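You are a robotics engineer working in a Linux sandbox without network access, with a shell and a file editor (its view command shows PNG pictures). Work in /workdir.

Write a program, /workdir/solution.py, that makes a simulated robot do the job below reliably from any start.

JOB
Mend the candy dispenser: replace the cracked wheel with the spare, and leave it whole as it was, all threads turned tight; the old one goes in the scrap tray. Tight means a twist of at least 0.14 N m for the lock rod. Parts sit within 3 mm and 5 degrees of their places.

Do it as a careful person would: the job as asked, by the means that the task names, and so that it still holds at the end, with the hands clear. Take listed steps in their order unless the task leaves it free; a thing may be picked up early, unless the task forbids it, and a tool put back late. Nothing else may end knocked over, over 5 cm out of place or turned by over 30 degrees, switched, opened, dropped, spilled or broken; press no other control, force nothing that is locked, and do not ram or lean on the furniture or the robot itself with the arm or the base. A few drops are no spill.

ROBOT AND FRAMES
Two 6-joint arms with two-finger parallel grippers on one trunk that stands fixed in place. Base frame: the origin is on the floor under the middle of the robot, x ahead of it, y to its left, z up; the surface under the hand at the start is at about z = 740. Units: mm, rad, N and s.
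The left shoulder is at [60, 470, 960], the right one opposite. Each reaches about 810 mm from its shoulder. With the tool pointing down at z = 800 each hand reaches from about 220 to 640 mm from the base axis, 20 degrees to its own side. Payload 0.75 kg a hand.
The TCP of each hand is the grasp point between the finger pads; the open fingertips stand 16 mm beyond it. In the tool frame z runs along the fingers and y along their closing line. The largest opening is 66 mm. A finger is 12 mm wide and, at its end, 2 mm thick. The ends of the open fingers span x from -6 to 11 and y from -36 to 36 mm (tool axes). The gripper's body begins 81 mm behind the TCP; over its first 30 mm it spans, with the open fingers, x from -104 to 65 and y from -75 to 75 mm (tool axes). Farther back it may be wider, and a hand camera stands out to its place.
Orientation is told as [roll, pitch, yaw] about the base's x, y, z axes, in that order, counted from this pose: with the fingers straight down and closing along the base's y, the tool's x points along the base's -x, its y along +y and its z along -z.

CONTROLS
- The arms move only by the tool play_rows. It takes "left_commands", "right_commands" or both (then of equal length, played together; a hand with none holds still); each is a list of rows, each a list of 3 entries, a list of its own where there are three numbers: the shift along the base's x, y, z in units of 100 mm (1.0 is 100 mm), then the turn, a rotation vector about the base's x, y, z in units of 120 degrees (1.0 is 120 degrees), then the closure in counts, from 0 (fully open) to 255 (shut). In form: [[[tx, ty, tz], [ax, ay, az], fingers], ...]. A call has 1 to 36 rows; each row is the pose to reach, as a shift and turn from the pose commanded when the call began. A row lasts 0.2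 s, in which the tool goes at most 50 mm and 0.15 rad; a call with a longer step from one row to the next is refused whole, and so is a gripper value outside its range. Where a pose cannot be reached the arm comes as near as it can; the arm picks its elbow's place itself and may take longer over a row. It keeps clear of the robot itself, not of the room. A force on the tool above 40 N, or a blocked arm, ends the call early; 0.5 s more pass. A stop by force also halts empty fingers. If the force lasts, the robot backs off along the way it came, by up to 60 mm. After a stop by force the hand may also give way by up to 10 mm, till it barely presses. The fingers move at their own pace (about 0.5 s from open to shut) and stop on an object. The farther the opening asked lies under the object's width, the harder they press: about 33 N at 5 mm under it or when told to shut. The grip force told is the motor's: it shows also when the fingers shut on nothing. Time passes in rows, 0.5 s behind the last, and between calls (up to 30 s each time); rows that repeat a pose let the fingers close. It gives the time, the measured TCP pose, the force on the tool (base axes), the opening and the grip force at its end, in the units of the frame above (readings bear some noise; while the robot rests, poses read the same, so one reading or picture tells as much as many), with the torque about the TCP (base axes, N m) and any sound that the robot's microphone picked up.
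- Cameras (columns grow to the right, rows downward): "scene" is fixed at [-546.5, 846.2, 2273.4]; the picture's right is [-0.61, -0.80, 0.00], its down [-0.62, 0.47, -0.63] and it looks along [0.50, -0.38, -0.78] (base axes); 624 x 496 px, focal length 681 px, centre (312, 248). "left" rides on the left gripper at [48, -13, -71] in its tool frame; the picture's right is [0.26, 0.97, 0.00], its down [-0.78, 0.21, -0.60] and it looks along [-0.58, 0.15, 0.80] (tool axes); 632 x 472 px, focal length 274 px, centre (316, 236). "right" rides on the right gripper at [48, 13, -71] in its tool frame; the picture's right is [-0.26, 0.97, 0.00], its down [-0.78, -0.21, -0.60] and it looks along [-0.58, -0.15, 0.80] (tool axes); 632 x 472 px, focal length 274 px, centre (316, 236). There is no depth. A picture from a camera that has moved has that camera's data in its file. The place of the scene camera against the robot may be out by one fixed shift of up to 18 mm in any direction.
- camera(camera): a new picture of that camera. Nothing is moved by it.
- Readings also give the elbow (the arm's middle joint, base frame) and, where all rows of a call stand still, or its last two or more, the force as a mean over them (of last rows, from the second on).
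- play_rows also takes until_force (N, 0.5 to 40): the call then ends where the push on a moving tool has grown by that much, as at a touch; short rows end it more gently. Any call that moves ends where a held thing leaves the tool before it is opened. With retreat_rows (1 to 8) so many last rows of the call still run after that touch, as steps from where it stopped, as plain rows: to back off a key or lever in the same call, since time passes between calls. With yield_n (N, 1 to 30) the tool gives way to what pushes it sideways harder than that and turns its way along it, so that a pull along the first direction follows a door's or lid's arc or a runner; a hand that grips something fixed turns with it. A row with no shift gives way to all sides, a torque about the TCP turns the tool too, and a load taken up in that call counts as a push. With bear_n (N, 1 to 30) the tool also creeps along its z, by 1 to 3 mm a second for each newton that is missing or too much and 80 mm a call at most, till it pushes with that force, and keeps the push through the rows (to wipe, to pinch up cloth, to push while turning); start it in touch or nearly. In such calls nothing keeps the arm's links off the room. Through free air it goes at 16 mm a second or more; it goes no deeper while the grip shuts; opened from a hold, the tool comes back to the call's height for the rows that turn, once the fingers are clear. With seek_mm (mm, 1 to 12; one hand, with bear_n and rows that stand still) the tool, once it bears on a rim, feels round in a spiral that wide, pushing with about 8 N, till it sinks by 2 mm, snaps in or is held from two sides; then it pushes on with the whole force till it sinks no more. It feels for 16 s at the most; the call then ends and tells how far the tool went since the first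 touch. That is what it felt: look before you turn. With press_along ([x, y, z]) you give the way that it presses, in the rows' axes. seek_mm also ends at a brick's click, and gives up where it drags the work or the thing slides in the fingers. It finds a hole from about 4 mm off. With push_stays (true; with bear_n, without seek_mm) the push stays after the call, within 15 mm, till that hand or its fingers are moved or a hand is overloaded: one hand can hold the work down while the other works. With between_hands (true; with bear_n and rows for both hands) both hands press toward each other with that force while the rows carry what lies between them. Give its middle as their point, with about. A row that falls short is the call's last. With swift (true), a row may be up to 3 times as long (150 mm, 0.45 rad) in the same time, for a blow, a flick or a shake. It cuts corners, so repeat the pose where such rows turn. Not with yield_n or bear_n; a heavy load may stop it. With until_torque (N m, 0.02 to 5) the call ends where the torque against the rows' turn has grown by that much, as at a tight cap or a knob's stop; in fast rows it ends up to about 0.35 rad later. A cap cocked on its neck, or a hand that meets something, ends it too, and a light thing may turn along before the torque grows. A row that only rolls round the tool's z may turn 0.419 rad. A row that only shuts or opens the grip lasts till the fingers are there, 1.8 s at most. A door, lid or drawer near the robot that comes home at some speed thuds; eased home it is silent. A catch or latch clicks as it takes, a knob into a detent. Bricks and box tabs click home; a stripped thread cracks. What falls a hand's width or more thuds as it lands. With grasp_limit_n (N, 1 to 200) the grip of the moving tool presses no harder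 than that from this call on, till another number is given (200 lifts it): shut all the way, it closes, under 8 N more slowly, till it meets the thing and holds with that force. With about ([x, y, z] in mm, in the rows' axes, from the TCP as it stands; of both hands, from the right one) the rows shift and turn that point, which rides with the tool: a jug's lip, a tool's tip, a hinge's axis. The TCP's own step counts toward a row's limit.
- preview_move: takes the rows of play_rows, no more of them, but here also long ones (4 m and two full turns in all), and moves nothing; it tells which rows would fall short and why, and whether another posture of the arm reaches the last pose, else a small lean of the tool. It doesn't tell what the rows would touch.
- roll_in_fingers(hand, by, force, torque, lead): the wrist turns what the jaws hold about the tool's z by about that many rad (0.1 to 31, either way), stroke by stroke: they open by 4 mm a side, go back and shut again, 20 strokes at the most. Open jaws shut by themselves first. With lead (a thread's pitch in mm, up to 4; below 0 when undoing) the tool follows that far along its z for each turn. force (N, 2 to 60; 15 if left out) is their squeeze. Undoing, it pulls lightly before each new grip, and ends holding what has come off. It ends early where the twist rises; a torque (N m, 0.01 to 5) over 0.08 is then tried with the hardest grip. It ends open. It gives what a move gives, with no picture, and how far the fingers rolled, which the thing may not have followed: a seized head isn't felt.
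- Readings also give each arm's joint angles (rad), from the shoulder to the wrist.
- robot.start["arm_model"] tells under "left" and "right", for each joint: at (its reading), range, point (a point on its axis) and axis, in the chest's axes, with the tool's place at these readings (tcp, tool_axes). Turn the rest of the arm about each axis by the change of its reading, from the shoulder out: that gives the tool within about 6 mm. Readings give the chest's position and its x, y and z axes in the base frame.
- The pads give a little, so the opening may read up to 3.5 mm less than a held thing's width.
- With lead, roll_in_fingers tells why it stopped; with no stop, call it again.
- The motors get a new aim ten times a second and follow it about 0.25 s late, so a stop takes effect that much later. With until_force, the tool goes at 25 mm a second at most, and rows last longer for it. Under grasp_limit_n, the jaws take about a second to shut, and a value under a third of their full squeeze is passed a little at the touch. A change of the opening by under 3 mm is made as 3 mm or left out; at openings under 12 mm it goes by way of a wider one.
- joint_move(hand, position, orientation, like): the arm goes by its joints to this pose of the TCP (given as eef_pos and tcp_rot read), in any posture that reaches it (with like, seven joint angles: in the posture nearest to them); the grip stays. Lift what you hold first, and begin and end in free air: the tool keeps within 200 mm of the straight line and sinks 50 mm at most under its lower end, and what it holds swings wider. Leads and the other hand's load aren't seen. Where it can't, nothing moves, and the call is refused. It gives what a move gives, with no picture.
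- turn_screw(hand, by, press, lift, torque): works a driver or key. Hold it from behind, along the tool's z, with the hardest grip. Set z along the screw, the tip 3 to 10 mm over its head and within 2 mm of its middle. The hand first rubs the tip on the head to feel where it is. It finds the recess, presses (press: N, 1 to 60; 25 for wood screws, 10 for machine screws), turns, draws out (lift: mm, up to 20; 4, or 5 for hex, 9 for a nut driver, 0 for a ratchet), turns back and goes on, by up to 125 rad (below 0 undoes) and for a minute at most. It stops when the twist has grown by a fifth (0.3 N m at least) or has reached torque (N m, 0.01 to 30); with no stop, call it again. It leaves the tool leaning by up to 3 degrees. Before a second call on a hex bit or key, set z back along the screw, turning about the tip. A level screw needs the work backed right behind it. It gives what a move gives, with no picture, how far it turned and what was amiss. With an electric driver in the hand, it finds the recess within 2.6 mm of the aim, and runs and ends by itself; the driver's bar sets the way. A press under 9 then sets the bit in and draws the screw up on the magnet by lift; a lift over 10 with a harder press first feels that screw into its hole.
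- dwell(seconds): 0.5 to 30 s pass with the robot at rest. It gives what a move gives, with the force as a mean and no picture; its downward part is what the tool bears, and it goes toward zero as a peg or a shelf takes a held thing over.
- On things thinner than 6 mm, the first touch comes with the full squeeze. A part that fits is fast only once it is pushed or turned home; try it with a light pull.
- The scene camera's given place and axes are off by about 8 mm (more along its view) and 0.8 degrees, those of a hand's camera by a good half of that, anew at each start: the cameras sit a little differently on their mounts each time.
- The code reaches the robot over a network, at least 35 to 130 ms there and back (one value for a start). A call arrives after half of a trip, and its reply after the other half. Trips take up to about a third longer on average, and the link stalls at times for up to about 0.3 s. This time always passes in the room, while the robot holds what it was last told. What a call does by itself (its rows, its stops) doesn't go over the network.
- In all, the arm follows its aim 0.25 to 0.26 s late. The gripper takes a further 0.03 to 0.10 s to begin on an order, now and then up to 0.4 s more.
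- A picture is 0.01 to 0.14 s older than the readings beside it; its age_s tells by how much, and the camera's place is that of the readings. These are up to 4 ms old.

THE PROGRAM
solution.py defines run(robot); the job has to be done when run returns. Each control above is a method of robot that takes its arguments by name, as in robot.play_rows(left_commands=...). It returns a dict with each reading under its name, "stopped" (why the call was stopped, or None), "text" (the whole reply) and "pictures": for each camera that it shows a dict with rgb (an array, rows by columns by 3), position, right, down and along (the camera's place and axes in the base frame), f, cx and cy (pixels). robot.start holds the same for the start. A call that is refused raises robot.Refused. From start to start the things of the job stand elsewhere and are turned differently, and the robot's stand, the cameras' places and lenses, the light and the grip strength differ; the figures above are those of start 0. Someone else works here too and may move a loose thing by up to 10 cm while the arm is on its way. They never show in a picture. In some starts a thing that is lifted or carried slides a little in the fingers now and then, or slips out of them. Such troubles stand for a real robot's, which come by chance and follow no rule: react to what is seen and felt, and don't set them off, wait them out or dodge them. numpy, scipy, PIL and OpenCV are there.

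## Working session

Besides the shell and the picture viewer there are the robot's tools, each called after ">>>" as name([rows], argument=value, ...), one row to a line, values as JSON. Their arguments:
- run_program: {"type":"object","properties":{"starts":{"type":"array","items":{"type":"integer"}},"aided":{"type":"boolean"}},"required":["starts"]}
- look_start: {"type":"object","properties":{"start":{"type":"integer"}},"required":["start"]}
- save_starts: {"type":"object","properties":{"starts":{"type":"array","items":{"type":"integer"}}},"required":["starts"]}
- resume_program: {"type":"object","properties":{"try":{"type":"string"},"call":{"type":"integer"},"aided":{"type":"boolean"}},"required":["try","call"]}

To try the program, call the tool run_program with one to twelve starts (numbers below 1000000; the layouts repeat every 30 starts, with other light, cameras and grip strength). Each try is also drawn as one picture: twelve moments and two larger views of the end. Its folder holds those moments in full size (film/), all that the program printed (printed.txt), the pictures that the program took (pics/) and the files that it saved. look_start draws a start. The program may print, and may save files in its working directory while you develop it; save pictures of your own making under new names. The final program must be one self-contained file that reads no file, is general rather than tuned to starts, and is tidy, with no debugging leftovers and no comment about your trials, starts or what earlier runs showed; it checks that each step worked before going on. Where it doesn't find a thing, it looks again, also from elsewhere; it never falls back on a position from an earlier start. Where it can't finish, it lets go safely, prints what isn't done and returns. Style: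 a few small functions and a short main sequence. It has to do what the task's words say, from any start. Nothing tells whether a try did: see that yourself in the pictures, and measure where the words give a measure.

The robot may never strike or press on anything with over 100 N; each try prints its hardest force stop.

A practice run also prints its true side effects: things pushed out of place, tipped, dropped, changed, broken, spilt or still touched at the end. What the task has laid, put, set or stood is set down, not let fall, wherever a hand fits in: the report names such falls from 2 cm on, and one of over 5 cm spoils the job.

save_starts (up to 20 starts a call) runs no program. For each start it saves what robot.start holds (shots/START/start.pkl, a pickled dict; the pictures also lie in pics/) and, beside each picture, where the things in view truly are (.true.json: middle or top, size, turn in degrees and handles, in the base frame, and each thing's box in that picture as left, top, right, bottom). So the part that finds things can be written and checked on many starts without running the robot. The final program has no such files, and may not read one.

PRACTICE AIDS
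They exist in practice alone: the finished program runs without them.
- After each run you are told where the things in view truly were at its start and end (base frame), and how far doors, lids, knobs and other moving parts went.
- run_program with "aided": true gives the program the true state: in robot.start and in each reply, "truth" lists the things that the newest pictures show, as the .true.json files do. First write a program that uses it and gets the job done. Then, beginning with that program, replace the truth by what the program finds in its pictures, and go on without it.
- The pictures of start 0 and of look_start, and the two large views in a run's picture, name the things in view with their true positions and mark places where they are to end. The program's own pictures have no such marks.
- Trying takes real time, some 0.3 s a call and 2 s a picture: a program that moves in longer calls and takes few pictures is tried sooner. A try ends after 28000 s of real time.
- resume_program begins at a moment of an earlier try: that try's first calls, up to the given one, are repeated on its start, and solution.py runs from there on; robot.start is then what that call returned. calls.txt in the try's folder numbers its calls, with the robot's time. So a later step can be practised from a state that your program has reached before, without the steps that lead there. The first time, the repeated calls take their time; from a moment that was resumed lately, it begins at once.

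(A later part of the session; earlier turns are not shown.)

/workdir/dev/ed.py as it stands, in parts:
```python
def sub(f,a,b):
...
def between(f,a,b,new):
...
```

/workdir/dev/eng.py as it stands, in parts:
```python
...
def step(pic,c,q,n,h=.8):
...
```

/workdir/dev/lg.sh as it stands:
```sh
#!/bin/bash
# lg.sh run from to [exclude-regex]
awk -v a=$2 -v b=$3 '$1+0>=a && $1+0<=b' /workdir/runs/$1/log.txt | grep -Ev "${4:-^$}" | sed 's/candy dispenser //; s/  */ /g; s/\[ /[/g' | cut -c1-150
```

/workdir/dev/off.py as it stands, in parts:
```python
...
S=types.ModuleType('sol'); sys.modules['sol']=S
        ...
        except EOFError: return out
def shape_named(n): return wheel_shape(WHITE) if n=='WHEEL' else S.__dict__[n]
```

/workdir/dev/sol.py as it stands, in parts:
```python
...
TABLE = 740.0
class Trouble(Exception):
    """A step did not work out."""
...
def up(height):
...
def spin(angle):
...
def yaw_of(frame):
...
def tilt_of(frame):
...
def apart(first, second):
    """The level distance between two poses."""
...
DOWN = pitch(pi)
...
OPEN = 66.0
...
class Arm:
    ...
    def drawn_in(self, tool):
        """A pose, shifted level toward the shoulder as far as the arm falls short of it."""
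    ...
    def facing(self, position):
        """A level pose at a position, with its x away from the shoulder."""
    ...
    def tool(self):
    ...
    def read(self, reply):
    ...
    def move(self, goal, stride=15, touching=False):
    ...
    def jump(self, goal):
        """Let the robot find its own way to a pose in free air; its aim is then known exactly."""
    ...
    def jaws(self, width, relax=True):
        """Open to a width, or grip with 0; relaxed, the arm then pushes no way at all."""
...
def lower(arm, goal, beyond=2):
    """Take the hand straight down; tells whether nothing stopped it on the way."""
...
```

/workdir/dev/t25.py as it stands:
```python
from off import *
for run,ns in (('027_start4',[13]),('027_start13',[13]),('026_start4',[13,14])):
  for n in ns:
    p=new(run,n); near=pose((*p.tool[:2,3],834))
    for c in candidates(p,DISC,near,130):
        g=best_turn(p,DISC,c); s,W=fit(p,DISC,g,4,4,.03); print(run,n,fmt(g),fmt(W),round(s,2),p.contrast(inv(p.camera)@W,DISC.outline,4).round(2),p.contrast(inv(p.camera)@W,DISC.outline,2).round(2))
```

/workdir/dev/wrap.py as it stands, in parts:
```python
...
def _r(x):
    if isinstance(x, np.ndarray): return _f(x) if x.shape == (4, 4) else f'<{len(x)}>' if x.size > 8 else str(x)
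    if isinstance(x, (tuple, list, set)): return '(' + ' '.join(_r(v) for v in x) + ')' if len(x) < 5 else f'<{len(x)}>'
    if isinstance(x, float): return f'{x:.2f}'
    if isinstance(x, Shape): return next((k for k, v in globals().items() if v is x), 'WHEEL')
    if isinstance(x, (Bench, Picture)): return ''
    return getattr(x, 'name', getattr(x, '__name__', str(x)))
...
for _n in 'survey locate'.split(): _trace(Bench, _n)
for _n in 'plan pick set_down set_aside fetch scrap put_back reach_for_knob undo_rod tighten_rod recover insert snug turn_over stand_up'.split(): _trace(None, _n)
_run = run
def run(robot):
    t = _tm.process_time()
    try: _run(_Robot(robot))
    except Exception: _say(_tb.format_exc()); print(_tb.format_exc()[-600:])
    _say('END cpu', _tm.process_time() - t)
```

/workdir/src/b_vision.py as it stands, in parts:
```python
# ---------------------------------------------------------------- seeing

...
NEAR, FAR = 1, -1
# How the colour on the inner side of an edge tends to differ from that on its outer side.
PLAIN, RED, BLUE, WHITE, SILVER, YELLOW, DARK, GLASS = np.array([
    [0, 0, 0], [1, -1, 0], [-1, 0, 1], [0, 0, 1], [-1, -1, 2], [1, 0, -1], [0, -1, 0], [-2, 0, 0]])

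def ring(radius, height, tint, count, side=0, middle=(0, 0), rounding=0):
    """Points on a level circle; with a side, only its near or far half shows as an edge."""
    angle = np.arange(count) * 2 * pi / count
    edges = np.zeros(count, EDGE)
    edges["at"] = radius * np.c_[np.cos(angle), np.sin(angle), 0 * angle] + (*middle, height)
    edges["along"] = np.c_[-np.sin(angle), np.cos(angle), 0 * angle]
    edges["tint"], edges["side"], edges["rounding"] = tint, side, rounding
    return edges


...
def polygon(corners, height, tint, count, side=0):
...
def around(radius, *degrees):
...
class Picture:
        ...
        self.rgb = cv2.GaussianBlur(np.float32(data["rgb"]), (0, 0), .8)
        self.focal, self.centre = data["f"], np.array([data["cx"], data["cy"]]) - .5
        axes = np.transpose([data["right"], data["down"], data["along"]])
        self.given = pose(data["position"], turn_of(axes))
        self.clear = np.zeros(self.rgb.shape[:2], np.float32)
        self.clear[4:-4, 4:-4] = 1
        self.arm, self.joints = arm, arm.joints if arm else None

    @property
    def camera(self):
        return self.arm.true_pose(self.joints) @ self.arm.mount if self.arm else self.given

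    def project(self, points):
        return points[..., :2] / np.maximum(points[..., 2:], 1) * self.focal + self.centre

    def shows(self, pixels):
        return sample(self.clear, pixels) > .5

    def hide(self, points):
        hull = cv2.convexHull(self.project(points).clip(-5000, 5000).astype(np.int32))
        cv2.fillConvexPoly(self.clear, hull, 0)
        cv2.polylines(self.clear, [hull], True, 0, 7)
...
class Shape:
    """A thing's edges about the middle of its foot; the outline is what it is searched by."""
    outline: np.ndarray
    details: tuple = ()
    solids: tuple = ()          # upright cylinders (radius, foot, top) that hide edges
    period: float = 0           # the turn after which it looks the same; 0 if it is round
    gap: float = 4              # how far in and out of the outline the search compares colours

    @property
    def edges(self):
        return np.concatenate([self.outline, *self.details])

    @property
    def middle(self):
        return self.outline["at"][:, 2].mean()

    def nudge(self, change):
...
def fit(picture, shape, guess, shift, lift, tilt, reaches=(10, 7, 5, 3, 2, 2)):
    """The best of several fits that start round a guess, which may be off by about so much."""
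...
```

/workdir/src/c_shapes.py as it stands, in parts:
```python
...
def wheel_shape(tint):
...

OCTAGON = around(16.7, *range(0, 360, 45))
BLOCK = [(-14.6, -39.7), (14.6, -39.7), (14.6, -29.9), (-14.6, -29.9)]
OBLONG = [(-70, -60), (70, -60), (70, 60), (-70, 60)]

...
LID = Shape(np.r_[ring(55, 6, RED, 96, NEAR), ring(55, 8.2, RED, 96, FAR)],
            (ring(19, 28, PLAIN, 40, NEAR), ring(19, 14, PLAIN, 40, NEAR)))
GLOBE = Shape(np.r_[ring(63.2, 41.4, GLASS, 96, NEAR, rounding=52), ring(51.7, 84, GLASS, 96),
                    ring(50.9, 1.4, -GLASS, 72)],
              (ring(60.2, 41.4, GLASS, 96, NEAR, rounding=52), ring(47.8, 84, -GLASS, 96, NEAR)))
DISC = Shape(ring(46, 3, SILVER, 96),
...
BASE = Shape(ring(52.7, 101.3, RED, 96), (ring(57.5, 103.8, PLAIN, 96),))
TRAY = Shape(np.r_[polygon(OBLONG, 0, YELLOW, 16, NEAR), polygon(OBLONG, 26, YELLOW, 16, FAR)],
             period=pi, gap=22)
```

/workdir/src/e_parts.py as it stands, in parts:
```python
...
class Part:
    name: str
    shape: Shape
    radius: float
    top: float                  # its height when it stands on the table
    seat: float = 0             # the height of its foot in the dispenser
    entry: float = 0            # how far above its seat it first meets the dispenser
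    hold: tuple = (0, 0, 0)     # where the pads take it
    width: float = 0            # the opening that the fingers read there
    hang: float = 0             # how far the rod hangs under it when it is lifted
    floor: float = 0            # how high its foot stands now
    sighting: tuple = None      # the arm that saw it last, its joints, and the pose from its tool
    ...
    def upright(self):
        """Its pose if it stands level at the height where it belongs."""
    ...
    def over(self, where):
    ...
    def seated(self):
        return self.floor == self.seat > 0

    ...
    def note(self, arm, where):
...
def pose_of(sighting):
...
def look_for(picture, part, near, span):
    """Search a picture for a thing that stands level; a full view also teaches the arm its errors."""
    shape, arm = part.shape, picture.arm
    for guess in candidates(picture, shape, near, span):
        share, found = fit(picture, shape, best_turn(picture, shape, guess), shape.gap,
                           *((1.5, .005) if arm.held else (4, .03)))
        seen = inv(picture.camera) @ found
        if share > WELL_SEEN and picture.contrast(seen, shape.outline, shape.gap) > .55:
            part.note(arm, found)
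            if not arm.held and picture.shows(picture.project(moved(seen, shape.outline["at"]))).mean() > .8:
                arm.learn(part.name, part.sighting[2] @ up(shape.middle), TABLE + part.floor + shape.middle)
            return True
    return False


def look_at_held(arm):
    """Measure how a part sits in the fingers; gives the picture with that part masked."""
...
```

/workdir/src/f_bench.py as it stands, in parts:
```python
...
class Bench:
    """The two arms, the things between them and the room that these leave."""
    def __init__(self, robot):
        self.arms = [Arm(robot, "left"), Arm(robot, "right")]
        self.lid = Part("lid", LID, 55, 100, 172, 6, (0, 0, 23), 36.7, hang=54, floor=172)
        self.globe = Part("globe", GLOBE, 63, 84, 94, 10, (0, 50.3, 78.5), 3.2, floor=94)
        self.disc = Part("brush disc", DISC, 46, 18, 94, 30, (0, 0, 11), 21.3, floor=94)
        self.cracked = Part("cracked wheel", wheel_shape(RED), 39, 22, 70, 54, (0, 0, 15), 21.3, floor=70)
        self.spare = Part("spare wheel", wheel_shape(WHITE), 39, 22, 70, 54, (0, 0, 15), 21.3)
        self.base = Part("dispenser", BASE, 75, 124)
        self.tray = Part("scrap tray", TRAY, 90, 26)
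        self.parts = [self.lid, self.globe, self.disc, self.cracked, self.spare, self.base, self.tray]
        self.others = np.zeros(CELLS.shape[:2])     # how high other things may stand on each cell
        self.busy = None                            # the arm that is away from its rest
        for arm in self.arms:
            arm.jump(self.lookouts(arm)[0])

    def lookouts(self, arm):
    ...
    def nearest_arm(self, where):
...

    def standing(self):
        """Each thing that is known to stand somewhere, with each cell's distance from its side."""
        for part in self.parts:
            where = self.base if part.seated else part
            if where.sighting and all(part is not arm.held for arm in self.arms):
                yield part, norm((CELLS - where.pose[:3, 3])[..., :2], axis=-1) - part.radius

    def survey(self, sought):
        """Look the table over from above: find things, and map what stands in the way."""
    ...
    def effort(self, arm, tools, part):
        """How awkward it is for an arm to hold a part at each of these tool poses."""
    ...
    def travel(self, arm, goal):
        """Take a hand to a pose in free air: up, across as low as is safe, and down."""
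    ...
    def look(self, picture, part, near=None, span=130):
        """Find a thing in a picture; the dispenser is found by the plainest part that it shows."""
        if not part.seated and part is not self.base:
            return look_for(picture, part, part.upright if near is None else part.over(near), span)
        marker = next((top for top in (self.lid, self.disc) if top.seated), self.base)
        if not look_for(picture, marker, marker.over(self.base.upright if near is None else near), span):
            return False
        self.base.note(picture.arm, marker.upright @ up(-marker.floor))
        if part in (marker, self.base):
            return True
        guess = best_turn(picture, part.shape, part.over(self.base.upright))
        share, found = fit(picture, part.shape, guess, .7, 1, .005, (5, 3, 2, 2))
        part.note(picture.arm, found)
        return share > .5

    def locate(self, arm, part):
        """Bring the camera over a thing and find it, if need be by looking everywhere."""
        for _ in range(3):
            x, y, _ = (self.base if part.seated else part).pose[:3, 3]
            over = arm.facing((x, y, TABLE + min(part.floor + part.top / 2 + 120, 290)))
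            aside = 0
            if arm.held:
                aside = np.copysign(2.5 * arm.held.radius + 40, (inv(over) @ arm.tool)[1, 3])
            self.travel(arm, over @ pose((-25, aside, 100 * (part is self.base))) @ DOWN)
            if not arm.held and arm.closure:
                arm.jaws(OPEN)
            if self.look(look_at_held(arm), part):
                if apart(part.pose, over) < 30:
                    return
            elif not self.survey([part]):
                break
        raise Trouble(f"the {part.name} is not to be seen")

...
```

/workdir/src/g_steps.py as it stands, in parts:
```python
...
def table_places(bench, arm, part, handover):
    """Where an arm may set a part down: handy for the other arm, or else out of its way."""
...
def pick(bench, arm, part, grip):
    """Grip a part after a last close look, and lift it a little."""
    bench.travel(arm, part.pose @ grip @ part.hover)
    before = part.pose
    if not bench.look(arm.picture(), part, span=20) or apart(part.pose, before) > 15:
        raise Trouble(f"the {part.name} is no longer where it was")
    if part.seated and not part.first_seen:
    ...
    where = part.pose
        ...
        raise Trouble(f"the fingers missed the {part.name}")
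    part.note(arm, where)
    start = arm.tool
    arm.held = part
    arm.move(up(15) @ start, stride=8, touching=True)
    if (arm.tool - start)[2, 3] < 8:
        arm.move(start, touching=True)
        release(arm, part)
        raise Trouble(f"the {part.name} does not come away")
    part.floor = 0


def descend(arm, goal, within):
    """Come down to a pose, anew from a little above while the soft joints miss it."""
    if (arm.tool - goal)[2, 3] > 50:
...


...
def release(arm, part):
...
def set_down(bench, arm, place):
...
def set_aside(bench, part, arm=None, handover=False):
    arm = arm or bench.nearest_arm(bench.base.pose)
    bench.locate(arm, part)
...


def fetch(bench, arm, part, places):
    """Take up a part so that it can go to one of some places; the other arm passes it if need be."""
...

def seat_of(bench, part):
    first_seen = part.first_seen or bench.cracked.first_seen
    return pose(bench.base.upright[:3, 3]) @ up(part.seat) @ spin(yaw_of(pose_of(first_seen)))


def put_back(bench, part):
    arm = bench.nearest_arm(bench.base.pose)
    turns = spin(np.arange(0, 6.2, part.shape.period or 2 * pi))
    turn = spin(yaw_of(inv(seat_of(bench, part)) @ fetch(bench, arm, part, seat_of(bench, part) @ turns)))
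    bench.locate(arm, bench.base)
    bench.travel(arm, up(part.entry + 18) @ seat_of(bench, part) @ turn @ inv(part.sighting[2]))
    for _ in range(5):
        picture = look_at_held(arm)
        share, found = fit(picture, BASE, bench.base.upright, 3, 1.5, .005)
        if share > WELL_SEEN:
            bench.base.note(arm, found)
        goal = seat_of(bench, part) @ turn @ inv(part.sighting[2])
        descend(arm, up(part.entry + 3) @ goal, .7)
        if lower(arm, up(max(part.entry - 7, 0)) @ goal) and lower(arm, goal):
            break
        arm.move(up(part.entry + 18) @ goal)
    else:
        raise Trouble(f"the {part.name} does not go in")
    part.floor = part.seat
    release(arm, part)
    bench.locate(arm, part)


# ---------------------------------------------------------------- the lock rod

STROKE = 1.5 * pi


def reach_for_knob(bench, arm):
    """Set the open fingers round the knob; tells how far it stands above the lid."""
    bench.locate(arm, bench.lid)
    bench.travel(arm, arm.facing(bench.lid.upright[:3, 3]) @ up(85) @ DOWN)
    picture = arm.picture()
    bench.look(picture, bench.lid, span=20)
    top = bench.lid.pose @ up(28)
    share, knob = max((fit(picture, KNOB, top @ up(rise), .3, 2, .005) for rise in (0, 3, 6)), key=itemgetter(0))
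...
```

```bash
cd /workdir/dev && python3 - <<'E'
from ed import *
f='b_vision.py'
between(f,'PLAIN, RED, BLUE','def ring','''PLAIN, RED, BLUE, WHITE, GREY, YELLOW, BRIGHT, GLASS = np.array([
    [0, 0, 0], [1, -1, 0], [-1, 0, 1], [0, 0, 1], [1, -2, 1], [1, 0, -1], [0, 1, 0], [-2, 0, 0]])


''')
sub(f,'DARK','-BRIGHT')
f='c_shapes.py'
sub(f,'DARK','-BRIGHT')
between(f,'DISC = ','BASE = ','')
sub(f,'''OCTAGON = around''','''def disc_shape(tint):
    block = [(-14.6, -39.7), (14.6, -39.7), (14.6, -29.9), (-14.6, -29.9)]
    holes = [ring(12.2, 3, -tint, 30, middle=middle) for middle in around(28, 34.4, 145.6)]
    return Shape(ring(46, 3, tint, 96),
                 (ring(12, 18, PLAIN, 40), polygon(block, 7.6, BLUE, 8, FAR),
                  polygon(block, 3, BLUE, 8, NEAR), *holes),
                 ((12, 3, 18),), 2 * pi)


OCTAGON = around''')
between(f,'BLOCK = ','OBLONG = ','')
f='e_parts.py'
sub(f,'''    shape: Shape
''','''    shapes: tuple               # how it looks on the table and, if otherwise, in the dispenser
''')
sub(f,'''    @property
    def pose(self):''','''    @property
    def shape(self):
        return self.shapes[-self.seated]

    @property
    def pose(self):''')
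sub(f,'return self.floor == self.seat > 0','return bool(self.floor == self.seat > 0)')
between('f_bench.py','        self.lid = Part','        self.parts = ','''        self.lid = Part("lid", [LID], 55, 100, 172, 6, (0, 0, 23), 36.7, hang=54, floor=172)
        self.globe = Part("globe", [GLOBE], 63, 84, 94, 10, (0, 50.3, 78.5), 3.2, floor=94)
        self.disc = Part("brush disc", [disc_shape(GREY), disc_shape(BRIGHT)], 46, 18, 94, 30, (0, 0, 11), 21.3, floor=94)
        self.cracked = Part("cracked wheel", [wheel_shape(RED), wheel_shape(BRIGHT)], 39, 22, 70, 54, (0, 0, 15), 21.3, floor=70)
        self.spare = Part("spare wheel", [wheel_shape(WHITE)], 39, 22, 70, 54, (0, 0, 15), 21.3)
        self.base = Part("dispenser", [BASE], 75, 124)
        self.tray = Part("scrap tray", [TRAY], 90, 26)
''')
sub('/workdir/dev/wrap.py',"if v is x), 'WHEEL')","if v is x), ('DISC_' if x.period > 6 else 'WHEEL_') + next(k for k in 'RED WHITE GREY BRIGHT GLASS YELLOW PLAIN'.split() if (globals()[k] == x.outline['tint'][0]).all() or k == 'PLAIN'))")
sub('/workdir/dev/off.py',"return wheel_shape(WHITE) if n=='WHEEL' else S.__dict__[n]","return S.__dict__[n] if n in S.__dict__ else S.__dict__[n.split('_')[0].lower()+'_shape'](S.__dict__[(n+'_WHITE').split('_')[1]])")
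E
sed -i 's/^for run/DISC=disc_shape(BRIGHT)\nfor run/' t25.py; python3 t25.py; ./mk.sh
```

```text
027_start4 13 [346.17 178.04 834.  ] [0. 0.] y-66.0 [349.11 176.13 834.09] [ 0.5 -0.1] y-70.0 0.96 0.99 1.0
027_start4 13 [321.17 283.04 834.  ] [0. 0.] y162.0 [317.74 276.81 832.68] [-0.  0.] y154.5 0.2 0.35 0.26
027_start4 13 [441.17 263.04 834.  ] [0. 0.] y-138.0 [443.81 260.76 833.92] [ 0.1 -0.1] y-144.8 0.14 0.45 0.35
027_start13 13 [330.67 171.19 834.  ] [0. 0.] y-96.0 [329.08 172.86 833.88] [ 0.4 -0.1] y-98.2 0.94 0.92 0.96
027_start13 13 [230.67 191.19 834.  ] [0. 0.] y84.0 [223.77 191.76 831.88] [0.4 0. ] y81.9 0.29 0.08 0.12
027_start13 13 [245.67  91.19 834.  ] [0. 0.] y84.0 [247.14  91.63 834.91] [0.3 0.2] y84.0 0.06 0.37 0.27
026_start4 13 [347.9  177.89 834.  ] [0. 0.] y-66.0 [349.71 176.62 833.86] [ 0.4 -0.2] y-69.1 0.96 1.0 1.0
026_start4 13 [322.9  282.89 834.  ] [0. 0.] y78.0 [323.58 280.63 833.23] [0.2 0.2] y74.8 0.22 0.41 0.31
026_start4 13 [442.9  262.89 834.  ] [0. 0.] y54.0 [444.75 260.83 834.28] [0.4 0.1] y53.4 0.16 0.44 0.35
026_start4 14 [347.51 175.82 834.  ] [0. 0.] y-66.0 [350.33 176.08 833.69] [ 0.3 -0.1] y-69.0 0.95 0.98 1.0
026_start4 14 [317.51 155.82 834.  ] [0. 0.] y138.0 [319.72 158.43 836.6 ] [0.8 1. ] y140.8 0.34 0.36 0.22
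026_start4 14 [312.51 205.82 834.  ] [0. 0.] y18.0 [313.85 208.89 835.07] [-0.6  0. ] y17.1 0.42 0.07 0.17
1045 solution.py
```

>>> run_program(starts=[4,13], aided=true)

```text
start 4: the program ran to its end; ended at 304 s after 130 calls; force stops 0; side effects: sm wheel old was dropped, not set down; picture: runs/028_start4/film.png
truly, at the start (base frame, mm): candy dispenser base middle [348.0, 181.0, 802.0], turned -70.0 degrees; spare middle [279.0, 16.0, 751.0], turned -80.0 degrees; brush disc middle [358.0, 185.0, 843.0], turned -70.0 degrees; candy dispenser globe middle [358.0, 185.0, 876.0], turned -70.0 degrees; candy dispenser lid middle [358.0, 185.0, 926.0], turned -70.0 degrees; lock rod middle [358.0, 185.0, 908.0], turned -70.0 degrees; cracked wheel middle [358.0, 185.0, 821.0], turned -70.0 degrees; scrap tray top [481.0, -207.0, 744.0], turned -64.0 degrees; scrap tray middle [481.0, -207.0, 753.0], turned -64.0 degrees
truly, at the end (base frame, mm): candy dispenser base middle [349.0, 183.0, 802.0], turned -68.0 degrees; spare middle [279.0, 16.0, 751.0], turned -80.0 degrees; brush disc middle [543.0, 491.0, 749.0], turned -37.0 degrees; candy dispenser globe middle [322.0, 528.0, 782.0], turned -8.0 degrees; candy dispenser lid middle [424.0, 371.0, 754.0], turned -37.0 degrees; lock rod middle [424.0, 372.0, 790.0], turned -133.0 degrees; cracked wheel middle [410.0, 12.0, 751.0], turned -59.0 degrees; scrap tray top [481.0, -207.0, 744.0], turned -64.0 degrees; scrap tray middle [481.0, -207.0, 753.0], turned -64.0 degrees; leaflet middle [719.0, 236.0, 873.0], turned -100.0 degrees
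straight(start, first, 20) * bool(height > start[2, 3] + 1) + list(across)
    ~~~~~~~~~~^^^^^^^^^^^^^^^^^^^^^^^^^^^^^^^^^^^^^^^^^^^^^^^^^^^^^^^^^^^^^^^^^^^^^^^^^^^
               + straight(last, goal, 20) * bool(height > goal[2, 3] + 1))
               ^^^^^^^^^^^^^^^^^^^^^^^^^^^^^^^^^^^^^^^^^^^^^^^^^^^^^^^^^^^
  File "solution.py", line 1014, in w
    try: out = fn(*a, **k)
               ~~^^^^^^^^^
  File "solution.py", line 461, in follow
    raise Trouble(stopped)
<run_path>.Trouble: stopped in row 8 (right hand): the held thing left the tool; the commanded pose is now the measured one

start 13: the program ran to its end; ended at 498 s after 221 calls; force stops 0; side effects: none; picture: runs/028_start13/film.png
truly, at the start (base frame, mm): candy dispenser base middle [327.0, 176.0, 802.0], turned -98.0 degrees; spare middle [310.0, -113.0, 751.0], turned -127.0 degrees; brush disc middle [338.0, 174.0, 843.0], turned -98.0 degrees; candy dispenser globe middle [338.0, 174.0, 876.0], turned -98.0 degrees; candy dispenser lid middle [338.0, 174.0, 926.0], turned -98.0 degrees; lock rod middle [338.0, 174.0, 908.0], turned -98.0 degrees; cracked wheel middle [338.0, 174.0, 821.0], turned -98.0 degrees; scrap tray top [478.0, -278.0, 744.0], turned -61.0 degrees; scrap tray middle [478.0, -278.0, 753.0], turned -61.0 degrees
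truly, at the end (base frame, mm): candy dispenser base middle [328.0, 176.0, 802.0], turned -98.0 degrees; spare middle [338.0, 174.0, 821.0], turned -103.0 degrees; brush disc middle [338.0, 175.0, 843.0], turned -98.0 degrees; candy dispenser globe middle [328.0, 440.0, 782.0], turned -68.0 degrees; candy dispenser lid middle [469.0, 320.0, 754.0], turned -65.0 degrees; lock rod middle [468.0, 321.0, 790.0], turned -167.0 degrees; cracked wheel middle [489.0, -283.0, 755.0], turned -107.0 degrees; scrap tray top [478.0, -278.0, 744.0], turned -61.0 degrees; scrap tray middle [478.0, -278.0, 753.0], turned -61.0 degrees
h, part)) @ fetch(bench, arm, part, seat_of(bench, part) @ turns)))
                                                   ~~~~~^^^^^^^^^^^^^^^^^^^^^^^^^^^^^^^^^^^^^^^^^^^^^^^^
  File "solution.py", line 1014, in w
    try: out = fn(*a, **k)
               ~~^^^^^^^^^
  File "solution.py", line 859, in fetch
    bench.locate(arm, part)
    ~~~~~~~~~~~~^^^^^^^^^^^
  File "solution.py", line 1014, in w
    try: out = fn(*a, **k)
               ~~^^^^^^^^^
  File "solution.py", line 742, in locate
    raise Trouble(f"the {part.name} is not to be seen")
<run_path>.Trouble: the globe is not to be seen
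```

```bash
cd /workdir/dev; ./lg.sh 028_start4 104 131 'TRUE (base|lid|lock|globe)|PIC'; cat ../runs/028_start4/calls.txt | tail -5
```

```text
104 240.8 go 5 [544.5 478.5 803.8][-1.5 0. ]y-16.0 miss [-0.9 -0.5 0.8]
104 240.8 scrap cracked wheel 
104 240.8 set_aside cracked wheel {'handover': True}
104 240.8 locate left cracked wheel 
105 246.7 go 23 [331.3 195. 940.2][-0.2 -0. ]y-45.3 miss [-0.8 0.3 -0.8]
106 248.1 jaws 66.0 66.0 [330.8 194.5 940.2][-0.2 -0. ]y-45.4
107 248.1 fit BASE (0.98 [350. 176.7 739.8][-0.1 0.1]y-68.6) d [0.3 -0.2 -0.2] c0.96
107 248.1 fit WHEEL_BRIGHT (0.79 [349.3 177.5 809.8][-0. 0.1]y51.1) d [-0.3 0.6 -0.2] c0.69
107 248.1 plan left cracked wheel <747> <747> 
107 248.1 plan -> ([-0.8 -2.9 26. ][-0. -0.]y-105.0 [400. 0. 740.][0. 0.]y51.1)
107 248.1 pick left cracked wheel [-0.8 -2.9 26. ][-0. -0.]y-105.0 
108 251.9 go 10 [350.4 175.3 869.4][0.3 -0.3]y-54.0 miss [-0.6 0.2 1.6]
109 251.9 fit BASE (0.97 [350.2 177.1 740.1][-0.2 0.1]y-68.6) d [-4.5 0.2 0.1] c0.88
109 251.9 fit WHEEL_BRIGHT (0.73 [349.6 177.7 809.8][-0.1 0. ]y50.7) d [-0.2 0.6 -0.2] c0.45
110 253.7 jaws 41.3 41.0 [350.1 175.1 868.4][0.2 -0.2]y-54.1
111 256.3 go 7 [351.2 174.7 835.4][0.1 -0.2]y-54.1 miss [-0.1 -0.5 -0.4]
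112 257.7 TRUE cracked wheel [358. 188. 821. -68. 0.]
112 257.7 jaws 0 22.0 [351.2 174.9 835.2][0.1 -0.2]y-54.1
113 259.6 TRUE cracked wheel [358. 188. 836. -68. 0.]
113 259.6 go 4 [351.4 175. 849.7][0.2 -0.2]y-54.2 miss [0.2 0.1 -0.5]
113 259.6 set_down left [400. 0. 740.][0. 0.]y51.1 
114 266.1 TRUE cracked wheel [411. 10. 781. -68. 0.]
114 266.1 go 24 [399.5 -2.9 793.9][0. -0.2]y-53.8 miss [-2.2 -0.2 -1.5]
115 266.1 fit WHEEL_RED (0.77 [397.6 -0.3 768.6][0. -0.]y50.8) d [-0.2 -0.1 0. ] c0.76
116 269.0 TRUE cracked wheel [412. 10. 751. -68. 0.]
116 269.0 go 8 [400.6 -2.8 764.4][-0.3 0.3]y-53.8 miss [-1.3 -0.2 1. ]
117 270.4 jaws 41.3 41.0 [400.6 -2.8 764.8][-0.5 0.6]y-53.8
118 272.6 go 5 [401. -3.2 798.7][-0.4 0.5]y-53.8 miss [0.1 -0.1 2. ]
118 272.6 fetch right cracked wheel <24> 
118 272.6 plan right cracked wheel <24> 
118 272.6 plan -> ([2.9 -0.8 26. ][0. -0.]y-15.0 [490.3 -210.1 744. ][0. 0.]y40.3)
118 272.6 locate right cracked wheel 
120 281.7 go 35 [231.7 470.3 1071.7][0.3 -0. ]y-0.7 miss [1.7 0.3 1.7]
122 290.3 go 31 [382.6 -20. 869.4][-0.1 -0.3]y54.2 miss [-1.3 0.3 -1.6]
123 290.3 fit WHEEL_RED (0.80 [415.5 9.6 742. ][-0.5 -0.6]y51.8) d [-3.1 -0.4 2. ] c0.87
123 290.3 plan right cracked wheel <24> 
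123 290.3 plan -> ([-0.4 0. 26.4][16.9 0. ]y0.0 [490.3 -210.1 744. ][0. 0.]y25.3)
123 290.3 pick right cracked wheel [-0.4 0. 26.4][16.9 0. ]y0.0 
124 294.4 go 10 [407. -0.4 797. ][10.5 13.3]y52.0 miss [-0.5 -0.4 -0.1]
125 294.4 fit WHEEL_RED (0.90 [414.2 7.9 740.7][0.1 0.1]y52.0) d [0.5 0.1 0.7] c0.75
126 295.9 jaws 41.3 41.0 [407.8 0.1 796.3][10.7 13.4]y52.0
127 298.3 go 6 [414.4 9.7 768.3][10.7 13.8]y52.0 miss [-0.3 1.4 1.6]
128 299.8 TRUE cracked wheel [411. 11. 751. -68. 0.]
128 299.8 jaws 0 22.0 [414.7 9.6 768.3][10.8 13.7]y52.0
129 301.8 TRUE cracked wheel [411. 11. 767. -68. 0.]
129 301.8 go 4 [414.5 9.5 783.7][10.7 13.7]y51.9 miss [-0.2 -0.1 0.5]
129 301.8 fetch -> [490.3 -210.1 744. ][0. 0.]y25.3
129 301.8 locate right scrap tray 
130 304.3 STOPPED stopped in row 8 (right hand): the held thing left the tool; the commanded pose is now the measured one
130 304.3 SOUND thud
130 304.3 TRUE cracked wheel [410. 12. 751. -59. 0.]
130 304.3 TROUBLE stopped in row 8 (right hand): the held thing left the tool; the commanded pose is now the measured one
130 304.3 Traceback (most recent call last):
130 304.3 END cpu 15.963670589000001
126 295.9 s play_rows
127 298.3 s play_rows
128 299.8 s play_rows
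129 301.8 s play_rows
130 304.3 s play_rows
```

```bash
cd /workdir/dev; ./lg.sh 028_start13 150 206 'TRUE (lid|lock|globe)|plan|jaws 66' | sed 's/ err.*//'
```

```text
150 336.6 TRUE spare [310. -42. 751. -127. 0.]
150 336.6 go 7 [302.1 -35.9 766.3][-0.5 0.1]y68.7 miss [0.9 1. 2.2]
151 337.9 jaws 41.3 41.0 [302.1 -35.5 766.1][-0.5 0.1]y68.7
152 340.1 go 5 [301.6 -36.7 798.7][-0.5 0.1]y68.6 miss [-0.8 -1.2 0.6]
152 340.1 locate left spare wheel 
154 349.2 go 36 [229.2 -469.9 1071.3][-0. 0.]y0.1 miss [-0.8 0.1 1.3]
156 357.9 go 34 [289. -17.7 872.6][0. -0.4]y-64.8 miss [-1.1 -1.4 1.6]
158 359.3 PIC 29 left [288.9 -16.8 871.7][-0.2 -0.1]y-64.8
158 359.3 fit WHEEL_WHITE (0.83 [301.9 -42.3 739.2][-0.1 0.2]y-7.1) d [1.1 1.6 -0.8] c0.87
158 359.3 pick left spare wheel [1.5 -2.6 26. ][0. -0.]y-60.0 
159 362.8 go 10 [302.9 -43.8 797.8][0.1 -0. ]y-66.8 miss [0.1 0.6 0.1]
160 362.8 PIC 30 left [302.9 -43.8 797.8][0.1 -0. ]y-66.8
160 362.8 fit WHEEL_WHITE (0.88 [301.7 -42.1 739.9][-0.2 0.1]y-6.9) d [0. -0.4 -0.1] c0.78
161 364.5 jaws 41.3 41.8 [302.9 -43.3 796.9][0. 0.]y-66.8
162 366.9 go 6 [303.1 -44.2 765.9][-0.1 -0. ]y-66.8 miss [0.4 0.4 -0.1]
163 368.2 TRUE spare [310. -43. 751. -127. 0.]
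163 368.2 jaws 0 22.0 [303.2 -44.9 765.7][-0. -0.1]y-66.8
164 370.2 TRUE spare [311. -44. 765. -127. 0.]
164 370.2 go 4 [303.8 -46.2 779.5][0.1 -0.5]y-66.8 miss [0.6 -1.3 -1.3]
164 370.2 fetch -> [329.7 174.3 810. ][0. 0.]y22.5
164 370.2 locate left dispenser 
165 377.6 TRUE spare [218. 102. 1008. -108. 0.]
165 377.6 go 29 [211.4 100.6 1022. ][0. 0.]y-47.8 miss [0.9 -0.3 -0. ]
166 377.6 PIC 31 left [211.4 100.6 1022. ][0. 0.]y-47.8
166 377.6 fit WHEEL_WHITE (0.79 [209.5 102.8 996.3][-0.2 -0.2]y12.4) d [0.6 -0.1 0.2] c0.72
166 377.6 fit BASE (0.86 [329.2 176.1 739.3][0. -0.1]y-97.6) d [0.1 1.1 -0.7] c0.99
167 382.2 TRUE spare [339. 176. 892. -98. 0.]
167 382.2 go 16 [331.6 174.7 907. ][-0. -0.3]y-37.4 miss [0.1 0.4 -0.6]
168 382.2 PIC 32 left [331.6 174.7 907. ][-0. -0.3]y-37.4
168 382.2 fit WHEEL_WHITE (0.88 [329.4 176.3 881.4][-0. 0.2]y22.4) d [-0. -0. 0.] c0.67
168 382.2 fit BASE (0.86 [328.8 175. 739.9][-0. -0.]y-97.6) d [-0.4 -1. -0.1] c0.65
169 384.3 TRUE spare [337. 174. 878. -98. 0.]
169 384.3 go 4 [330.4 172.9 892.6][-0.2 -0.1]y-37.4 miss [-0.6 -0.3 -0. ]
170 386.3 TRUE spare [337. 176. 889. -98. 1.]
170 386.3 go 4 [330.8 174.1 904.2][-0.4 0.2]y-37.2 miss [-0.3 0.8 -3.4]
171 388.2 TRUE spare [336. 175. 877. -98. 1.]
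171 388.2 go 4 [329.7 173.6 892.3][-0.7 0.5]y-37.4 miss [-1.3 0.4 -0.3]
172 390.2 TRUE spare [338. 176. 891. -98. 1.]
172 390.2 go 4 [331.4 174.8 905.4][-0.4 0.2]y-36.8 miss [0.3 1.5 -2.2]
173 392.1 TRUE spare [338. 175. 878. -98. 0.]
173 392.1 go 4 [331.3 173.3 892.2][-0.2 0.1]y-36.8 miss [0.3 0.1 -0.4]
174 393.9 TRUE spare [338. 174. 867. -98. 0.]
174 393.9 go 4 [331.2 172.4 881.8][-0.1 0.1]y-36.8 miss [0.2 -0.8 1.2]
175 397.0 TRUE spare [338. 174. 822. -103. 1.]
175 397.0 go 11 [332. 172.9 836.3][-0. 0.2]y-36.8 miss [0.9 -0.3 2.6]
176 398.4 TRUE spare [338. 174. 821. -103. 0.]
176 398.4 jaws 41.3 41.5 [332.2 173.1 836.1][0. 0.3]y-36.8
177 400.5 go 5 [331.7 172.6 868.2][-0. 0.2]y-36.8 miss [-0.5 -0.3 0.2]
177 400.5 locate left spare wheel 
178 403.5 go 10 [311.7 192.2 942. ][0.1 -0.4]y-48.1 miss [-0.2 -1.2 1. ]
180 404.9 PIC 33 left [311.7 192.3 941.9][0.1 -0.4]y-48.1
180 404.9 fit BASE (0.94 [329.4 175.4 739.3][-0.1 -0.1]y-97.6) d [0.6 0.4 -0.7] c0.95
180 404.9 fit WHEEL_WHITE (0.79 [329.1 174.9 809.8][-0.1 0. ]y17.0) d [-0.1 -0.2 -0.2] c0.88
180 404.9 put_back brush disc 
180 404.9 fetch left brush disc <1> 
180 404.9 locate left brush disc 
181 410.4 go 19 [500.8 174.1 871.1][0.1 -0. ]y-33.7 miss [1.7 0.6 2.1]
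182 410.4 PIC 34 left [500.8 174.1 871.1][0.1 -0. ]y-33.7
182 410.4 fit DISC_GREY (0.97 [519.2 159.3 741.2][0.2 -0.1]y-128.2) d [-0.6 -0.3 1.2] c0.72
182 410.4 pick left brush disc [1.5 2.6 22. ][0. 0.]y60.0 
183 417.1 go 23 [521.4 155. 796. ][0.1 0.1]y-68.4 miss [0.7 -1.2 0.9]
184 417.1 PIC 35 left [521.4 155. 796. ][0.1 0.1]y-68.4
184 417.1 fit DISC_GREY (0.92 [519.8 159. 740.4][0.1 0.1]y-128.2) d [0.4 -0. 0.4] c0.66
185 418.6 jaws 41.3 41.0 [521.3 155.4 794.8][0.1 0.1]y-68.4
186 421.1 go 7 [521.3 156.2 763.2][0.2 0. ]y-68.4 miss [0.1 -0.1 1. ]
187 422.5 TRUE brush disc [528. 160. 749. -137. 0.]
187 422.5 jaws 0 21.5 [521. 156.4 763. ][0.2 0. ]y-68.4
188 424.4 TRUE brush disc [528. 160. 762. -137. 0.]
188 424.4 go 4 [520.6 156.6 776.4][0. 0.1]y-68.3 miss [-0.4 0.2 -1.6]
188 424.4 fetch -> [329.2 175.1 834. ][0. 0.]y-97.7
188 424.4 locate left dispenser 
189 430.8 TRUE brush disc [432. 301. 1008. -116. 0.]
189 430.8 go 24 [425.9 297.4 1021.7][-0.2 -0.1]y-47.5 miss [-1.6 -0.2 -0.3]
190 430.8 PIC 36 left [425.9 297.4 1021.7][-0.2 -0.1]y-47.5
190 430.8 fit DISC_GREY (0.77 [423.8 299.5 999.1][0.3 0.2]y-115.8) d [-0.1 0.2 0.2] c0.32
190 430.8 fit BASE (0.93 [329.6 172.9 740.8][0.1 0.1]y-97.6) d [-0.3 -1.7 0.8] c0.99
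191 435.4 TRUE brush disc [338. 173. 891. -98. 0.]
191 435.4 go 16 [331.8 171.2 904.6][0.1 0.1]y-29.5 miss [-0.5 -0.3 -0. ]
192 435.4 PIC 37 left [331.8 171.2 904.6][0.1 0.1]y-29.5
192 435.4 fit DISC_GREY (0.83 [329.2 172.7 882. ][0.1 -0.1]y-97.9) d [-0. -0. 0.] c0.14
192 435.4 fit BASE (0.84 [329.6 174.6 740.1][-0. -0.]y-97.6) d [-0.1 1.6 0.1] c0.32
193 437.5 TRUE brush disc [339. 176. 876. -98. 0.]
193 437.5 go 4 [333.3 173.6 889.6][-0. 0.2]y-29.2 miss [1.1 0.6 0. ]
194 439.4 TRUE brush disc [338. 175. 889. -98. 0.]
194 439.4 go 4 [332.3 173.4 902.9][0. 0.2]y-29.2 miss [0.2 0.4 -1.7]
195 441.4 TRUE brush disc [339. 175. 876. -98. 0.]
195 441.4 go 4 [332.5 173.1 890. ][0.2 -0. ]y-29.3 miss [0.4 0. 0.4]
196 443.3 TRUE brush disc [338. 175. 864. -98. 0.]
196 443.3 go 5 [331.9 173.1 877.2][0.2 0.1]y-29.3 miss [-0.2 0. -0.4]
197 445.5 TRUE brush disc [338. 175. 843. -98. 0.]
197 445.5 go 6 [331.8 173.2 856.5][0.3 0.1]y-29.4 miss [-0.3 0.2 1.9]
198 446.9 jaws 41.3 41.5 [331.2 173.8 855.9][0.2 0.2]y-29.3
199 449.0 go 5 [330.8 173.9 886.1][-0. 0.3]y-29.3 miss [-0.3 0.2 -1.8]
199 449.0 locate left brush disc 
200 452.4 go 11 [312.4 193.3 964. ][-0.1 -0.1]y-47.6 miss [-0.3 0.2 1. ]
202 453.7 PIC 38 left [312.8 193.7 963.9][0. 0.]y-47.6
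202 453.7 fit DISC_BRIGHT (0.83 [329.1 174.7 834.3][0.2 -0. ]y-97.6) d [-0.4 0.2 0.3] c0.99
202 453.7 put_back globe 
202 453.7 fetch left globe <1> 
202 453.7 locate left globe 
203 459.4 go 19 [295.1 443. 902.5][-0.1 0. ]y-6.6 miss [-0.4 0. 0.5]
204 459.4 PIC 39 left [295.1 443. 902.5][-0.1 0. ]y-6.6
204 459.4 fit GLOBE (0.84 [319.5 438.8 740.3][-0.2 0. ]y30.3) d [4.2 -1. 0.3] c0.38
204 459.4 survey (globe) 
205 464.2 go 15 [229.6 468.6 1069.5][-0.1 -0.1]y-0.2 miss [-0.4 -1.4 -0.5]
206 467.2 go 6 [420.5 -440. 1070. ][0.4 0.1]y-0.1 miss [0.5 0. -0. ]
```

```bash
cd /workdir/dev && python3 - <<'E'
from ed import *
sub('b_vision.py','''the search compares colours
''','''the search compares colours
    contrast: float = .55       # what it has to find there at the least
''')
sub('c_shapes.py','ring(47.8, 84, -GLASS, 96, NEAR)))','ring(47.8, 84, -GLASS, 96, NEAR)),\n              contrast=.15)')
sub('c_shapes.py','((12, 3, 18),), 2 * pi)','((12, 3, 18),), 2 * pi, contrast=.4)')
sub('c_shapes.py','gap=22)','gap=22, contrast=.75)')
sub('e_parts.py','shape.gap) > .55','shape.gap) > shape.contrast')
f='f_bench.py'
sub(f,'''        marker = next((top for top in (self.lid, self.disc) if top.seated), self.base)
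''','''        marker = self.marker
''')
sub(f,'''    def standing(self):''','''    @property
    def worker(self):
        return self.nearest_arm(self.base.pose)

    @property
    def marker(self):
        """The plainest part that the dispenser shows from above."""
        return next((part for part in (self.lid, self.disc) if part.seated), self.base)

    def standing(self):''')
sub(f,'''; the dispenser is found by the plainest part that it shows."""''','''; a part in the dispenser is sought where that stands."""''')
between(f,'''            over = arm.facing''','''            if not arm.held and''','''            over = arm.facing((x, y, TABLE + min(part.floor + part.top / 2 + 120, 290)))
            view = over @ pose((-25, 0, 0))
            if arm.held:
                side = np.sign((inv(over) @ arm.tool)[1, 3])
                view = view @ pose((0, side * (2.5 * arm.held.radius + 30), 110 * (arm.held is self.lid)))
            self.travel(arm, view @ DOWN)
''')
f='g_steps.py'
s=open('../src/'+f).read().replace('bench.nearest_arm(bench.base.pose)','bench.worker'); open('../src/'+f,'w').write(s)
between(f,'''    part.note(arm, where)
    start = arm.tool''','def descend','''    part.note(arm, where)
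    arm.held = part
    if part.seated and part is bench.lid:
        start = arm.tool
        arm.move(up(15) @ start, stride=8, touching=True)
        if (arm.tool - start)[2, 3] < 8:
            arm.move(start, touching=True)
            release(arm, part)
            raise Trouble("the rod still holds the lid")
    part.floor = 0


''')
between(f,'def seat_of','# ------','''def seat_of(bench, part):
    """Where a part belongs in the dispenser, turned as little as may be from how it lies."""
    turn = yaw_of(pose_of(part.first_seen)) - yaw_of(part.pose)
    period = part.shape.period or 2 * pi
    return (pose(bench.base.upright[:3, 3]) @ up(part.seat)
            @ spin(yaw_of(part.pose) + (turn + period / 2) % period - period / 2))


def enter(bench, arm, place):
    """Bring a held part over the dispenser, line it up by sight and feel that it starts in."""
    part = arm.held
    if part is bench.lid:
        bench.locate(arm, bench.base)
    for _ in range(5):
        bench.travel(arm, pose(bench.base.upright[:3, 3]) @ up(part.seat + part.entry + 18)
                     @ spin(yaw_of(place)) @ inv(part.sighting[2]))
        picture, marker = look_at_held(arm), bench.marker
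        if part is not bench.lid:
            share, found = fit(picture, marker.shape, marker.over(bench.base.upright), 3, 1.5, .005)
            if share < .6:
                bench.locate(arm, bench.base)
                continue
            bench.base.note(arm, marker.over(found @ up(marker.shape.middle)) @ up(-marker.floor))
        goal = seat_of(bench, part) @ inv(part.sighting[2])
        descend(arm, up(part.entry + 3) @ goal, 1)
        if lower(arm, up(max(part.entry - 7, 0)) @ goal):
            return
        arm.move(up(part.entry + 18) @ goal)
    raise Trouble(f"the {part.name} does not go in")


def put_back(bench, part):
    arm = bench.worker
    if part.seated:
        bench.locate(arm, part)
        if sits_home(bench, part):
            return
    started = part.seated and part.shape.period
    turns = spin(np.arange(0, 6.2, part.shape.period or 2 * pi)[:1 if started else None])
    place = fetch(bench, arm, part, seat_of(bench, part) @ turns)
    if not started:
        enter(bench, arm, place)
    lower(arm, seat_of(bench, part) @ inv(part.sighting[2]))
    part.floor = part.seat
    release(arm, part)
    bench.locate(arm, part)
    if not sits_home(bench, part):
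        raise Trouble(f"the {part.name} does not sit right")


def sits_home(bench, part):
    off = inv(seat_of(bench, part)) @ part.pose
    return (abs(off[2, 3]) < 2.2 and tilt_of(off) < radians(2)
            and (not part.shape.period or abs(yaw_of(off)) < radians(2)))


def recover(bench, trouble):
    """After a mishap, get the hand empty and clear, and find out where its part has got to."""
    arm = bench.busy
    part = arm.held
    if part and "left the tool" not in str(trouble):
        arm.move(up(20) @ arm.tool)
        part.note(arm, arm.tool @ part.sighting[2])
        places, costs = table_places(bench, arm, part, False)
        set_down(bench, arm, places[np.argmin(costs + bench.effort(arm, places @ inv(part.sighting[2]), part))])
        return
    if part:
        release(arm, part)
    else:
        arm.jaws(min(arm.width + 20, OPEN))
        arm.move(arm.tool @ up(-40))
    arm.jump(arm.drawn_in(up(max(960 - arm.tool[2, 3], 10)) @ arm.tool))
    if part and apart(part.pose, bench.base.pose) < 15:
        part.floor = part.seat
        arm.jaws(OPEN)
        if not bench.look(arm.picture(), part):
            part.floor = 0


def persist(step, bench, *parts):
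    """Do a step, anew after each mishap."""
    trouble = None
    for _ in range(6):
        try:
            if trouble:
                recover(bench, trouble)
            return step(bench, *parts)
        except Trouble as mishap:
            trouble = mishap
            if 'to be seen' in str(trouble): raise
    raise trouble


''')
between(f,'def run',None,'''def run(robot):
    bench = Bench(robot)
    bench.survey([bench.lid, bench.spare, bench.tray])
    persist(undo_rod, bench)
    for part in bench.lid, bench.globe, bench.disc:
        persist(set_aside, bench, part)
    persist(scrap, bench, bench.cracked)
    bench.spare.first_seen = bench.cracked.first_seen
    for part in bench.spare, bench.disc, bench.globe, bench.lid:
        persist(put_back, bench, part)
    persist(tighten_rod, bench)
    bench.travel(bench.busy, bench.lookouts(bench.busy)[0])
''')
sub('/workdir/dev/wrap.py',"recover insert","recover enter sits_home")
sub('/workdir/dev/wrap.py',"print(_tb.format_exc()[-600:])","print(_tb.format_exc().splitlines()[-1])")
E
./mk.sh
```

```text
1124 solution.py
```

>>> run_program(starts=[4,13], aided=true)

```text
start 4: the program ran to its end; ended at 415 s after 179 calls; force stops 0; side effects: sm wheel old is still touched; picture: runs/029_start4/film.png
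truly, at the start (base frame, mm): candy dispenser base middle [348.0, 181.0, 802.0], turned -70.0 degrees; spare middle [279.0, 16.0, 751.0], turned -80.0 degrees; brush disc middle [358.0, 185.0, 843.0], turned -70.0 degrees; candy dispenser globe middle [358.0, 185.0, 876.0], turned -70.0 degrees; candy dispenser lid middle [358.0, 185.0, 926.0], turned -70.0 degrees; lock rod middle [358.0, 185.0, 908.0], turned -70.0 degrees; cracked wheel middle [358.0, 185.0, 821.0], turned -70.0 degrees; scrap tray top [481.0, -207.0, 744.0], turned -64.0 degrees; scrap tray middle [481.0, -207.0, 753.0], turned -64.0 degrees
truly, at the end (base frame, mm): candy dispenser base middle [349.0, 183.0, 802.0], turned -68.0 degrees; spare middle [279.0, 16.0, 751.0], turned -80.0 degrees; brush disc middle [483.0, 510.0, 749.0], turned -8.0 degrees; candy dispenser globe middle [323.0, 428.0, 782.0], turned -35.0 degrees; candy dispenser lid middle [485.0, 332.0, 754.0], turned -38.0 degrees; lock rod middle [485.0, 333.0, 790.0], turned -134.0 degrees; cracked wheel middle [225.0, -469.0, 1052.0], turned -115.0 degrees; scrap tray top [481.0, -207.0, 744.0], turned -64.0 degrees
<run_path>.Trouble: the scrap tray is not to be seen

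start 13: the program ran to its end; ended at 417 s after 183 calls; force stops 0; side effects: sm wheel old is still touched; picture: runs/029_start13/film.png
truly, at the start (base frame, mm): candy dispenser base middle [327.0, 176.0, 802.0], turned -98.0 degrees; spare middle [310.0, -113.0, 751.0], turned -127.0 degrees; brush disc middle [338.0, 174.0, 843.0], turned -98.0 degrees; candy dispenser globe middle [338.0, 174.0, 876.0], turned -98.0 degrees; candy dispenser lid middle [338.0, 174.0, 926.0], turned -98.0 degrees; lock rod middle [338.0, 174.0, 908.0], turned -98.0 degrees; cracked wheel middle [338.0, 174.0, 821.0], turned -98.0 degrees; scrap tray top [478.0, -278.0, 744.0], turned -61.0 degrees; scrap tray middle [478.0, -278.0, 753.0], turned -61.0 degrees
truly, at the end (base frame, mm): candy dispenser base middle [327.0, 176.0, 802.0], turned -98.0 degrees; spare middle [310.0, -113.0, 751.0], turned -127.0 degrees; brush disc middle [527.0, 159.0, 749.0], turned -129.0 degrees; candy dispenser globe middle [308.0, 420.0, 782.0], turned -67.0 degrees; candy dispenser lid middle [470.0, 320.0, 754.0], turned -67.0 degrees; lock rod middle [469.0, 321.0, 790.0], turned -161.0 degrees; cracked wheel middle [232.0, -471.0, 1053.0], turned -134.0 degrees; scrap tray top [478.0, -278.0, 744.0], turned -61.0 degrees; scrap tray middle [478.0, -278.0, 753.0], turned -61.0 degrees
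<run_path>.Trouble: the scrap tray is not to be seen
```

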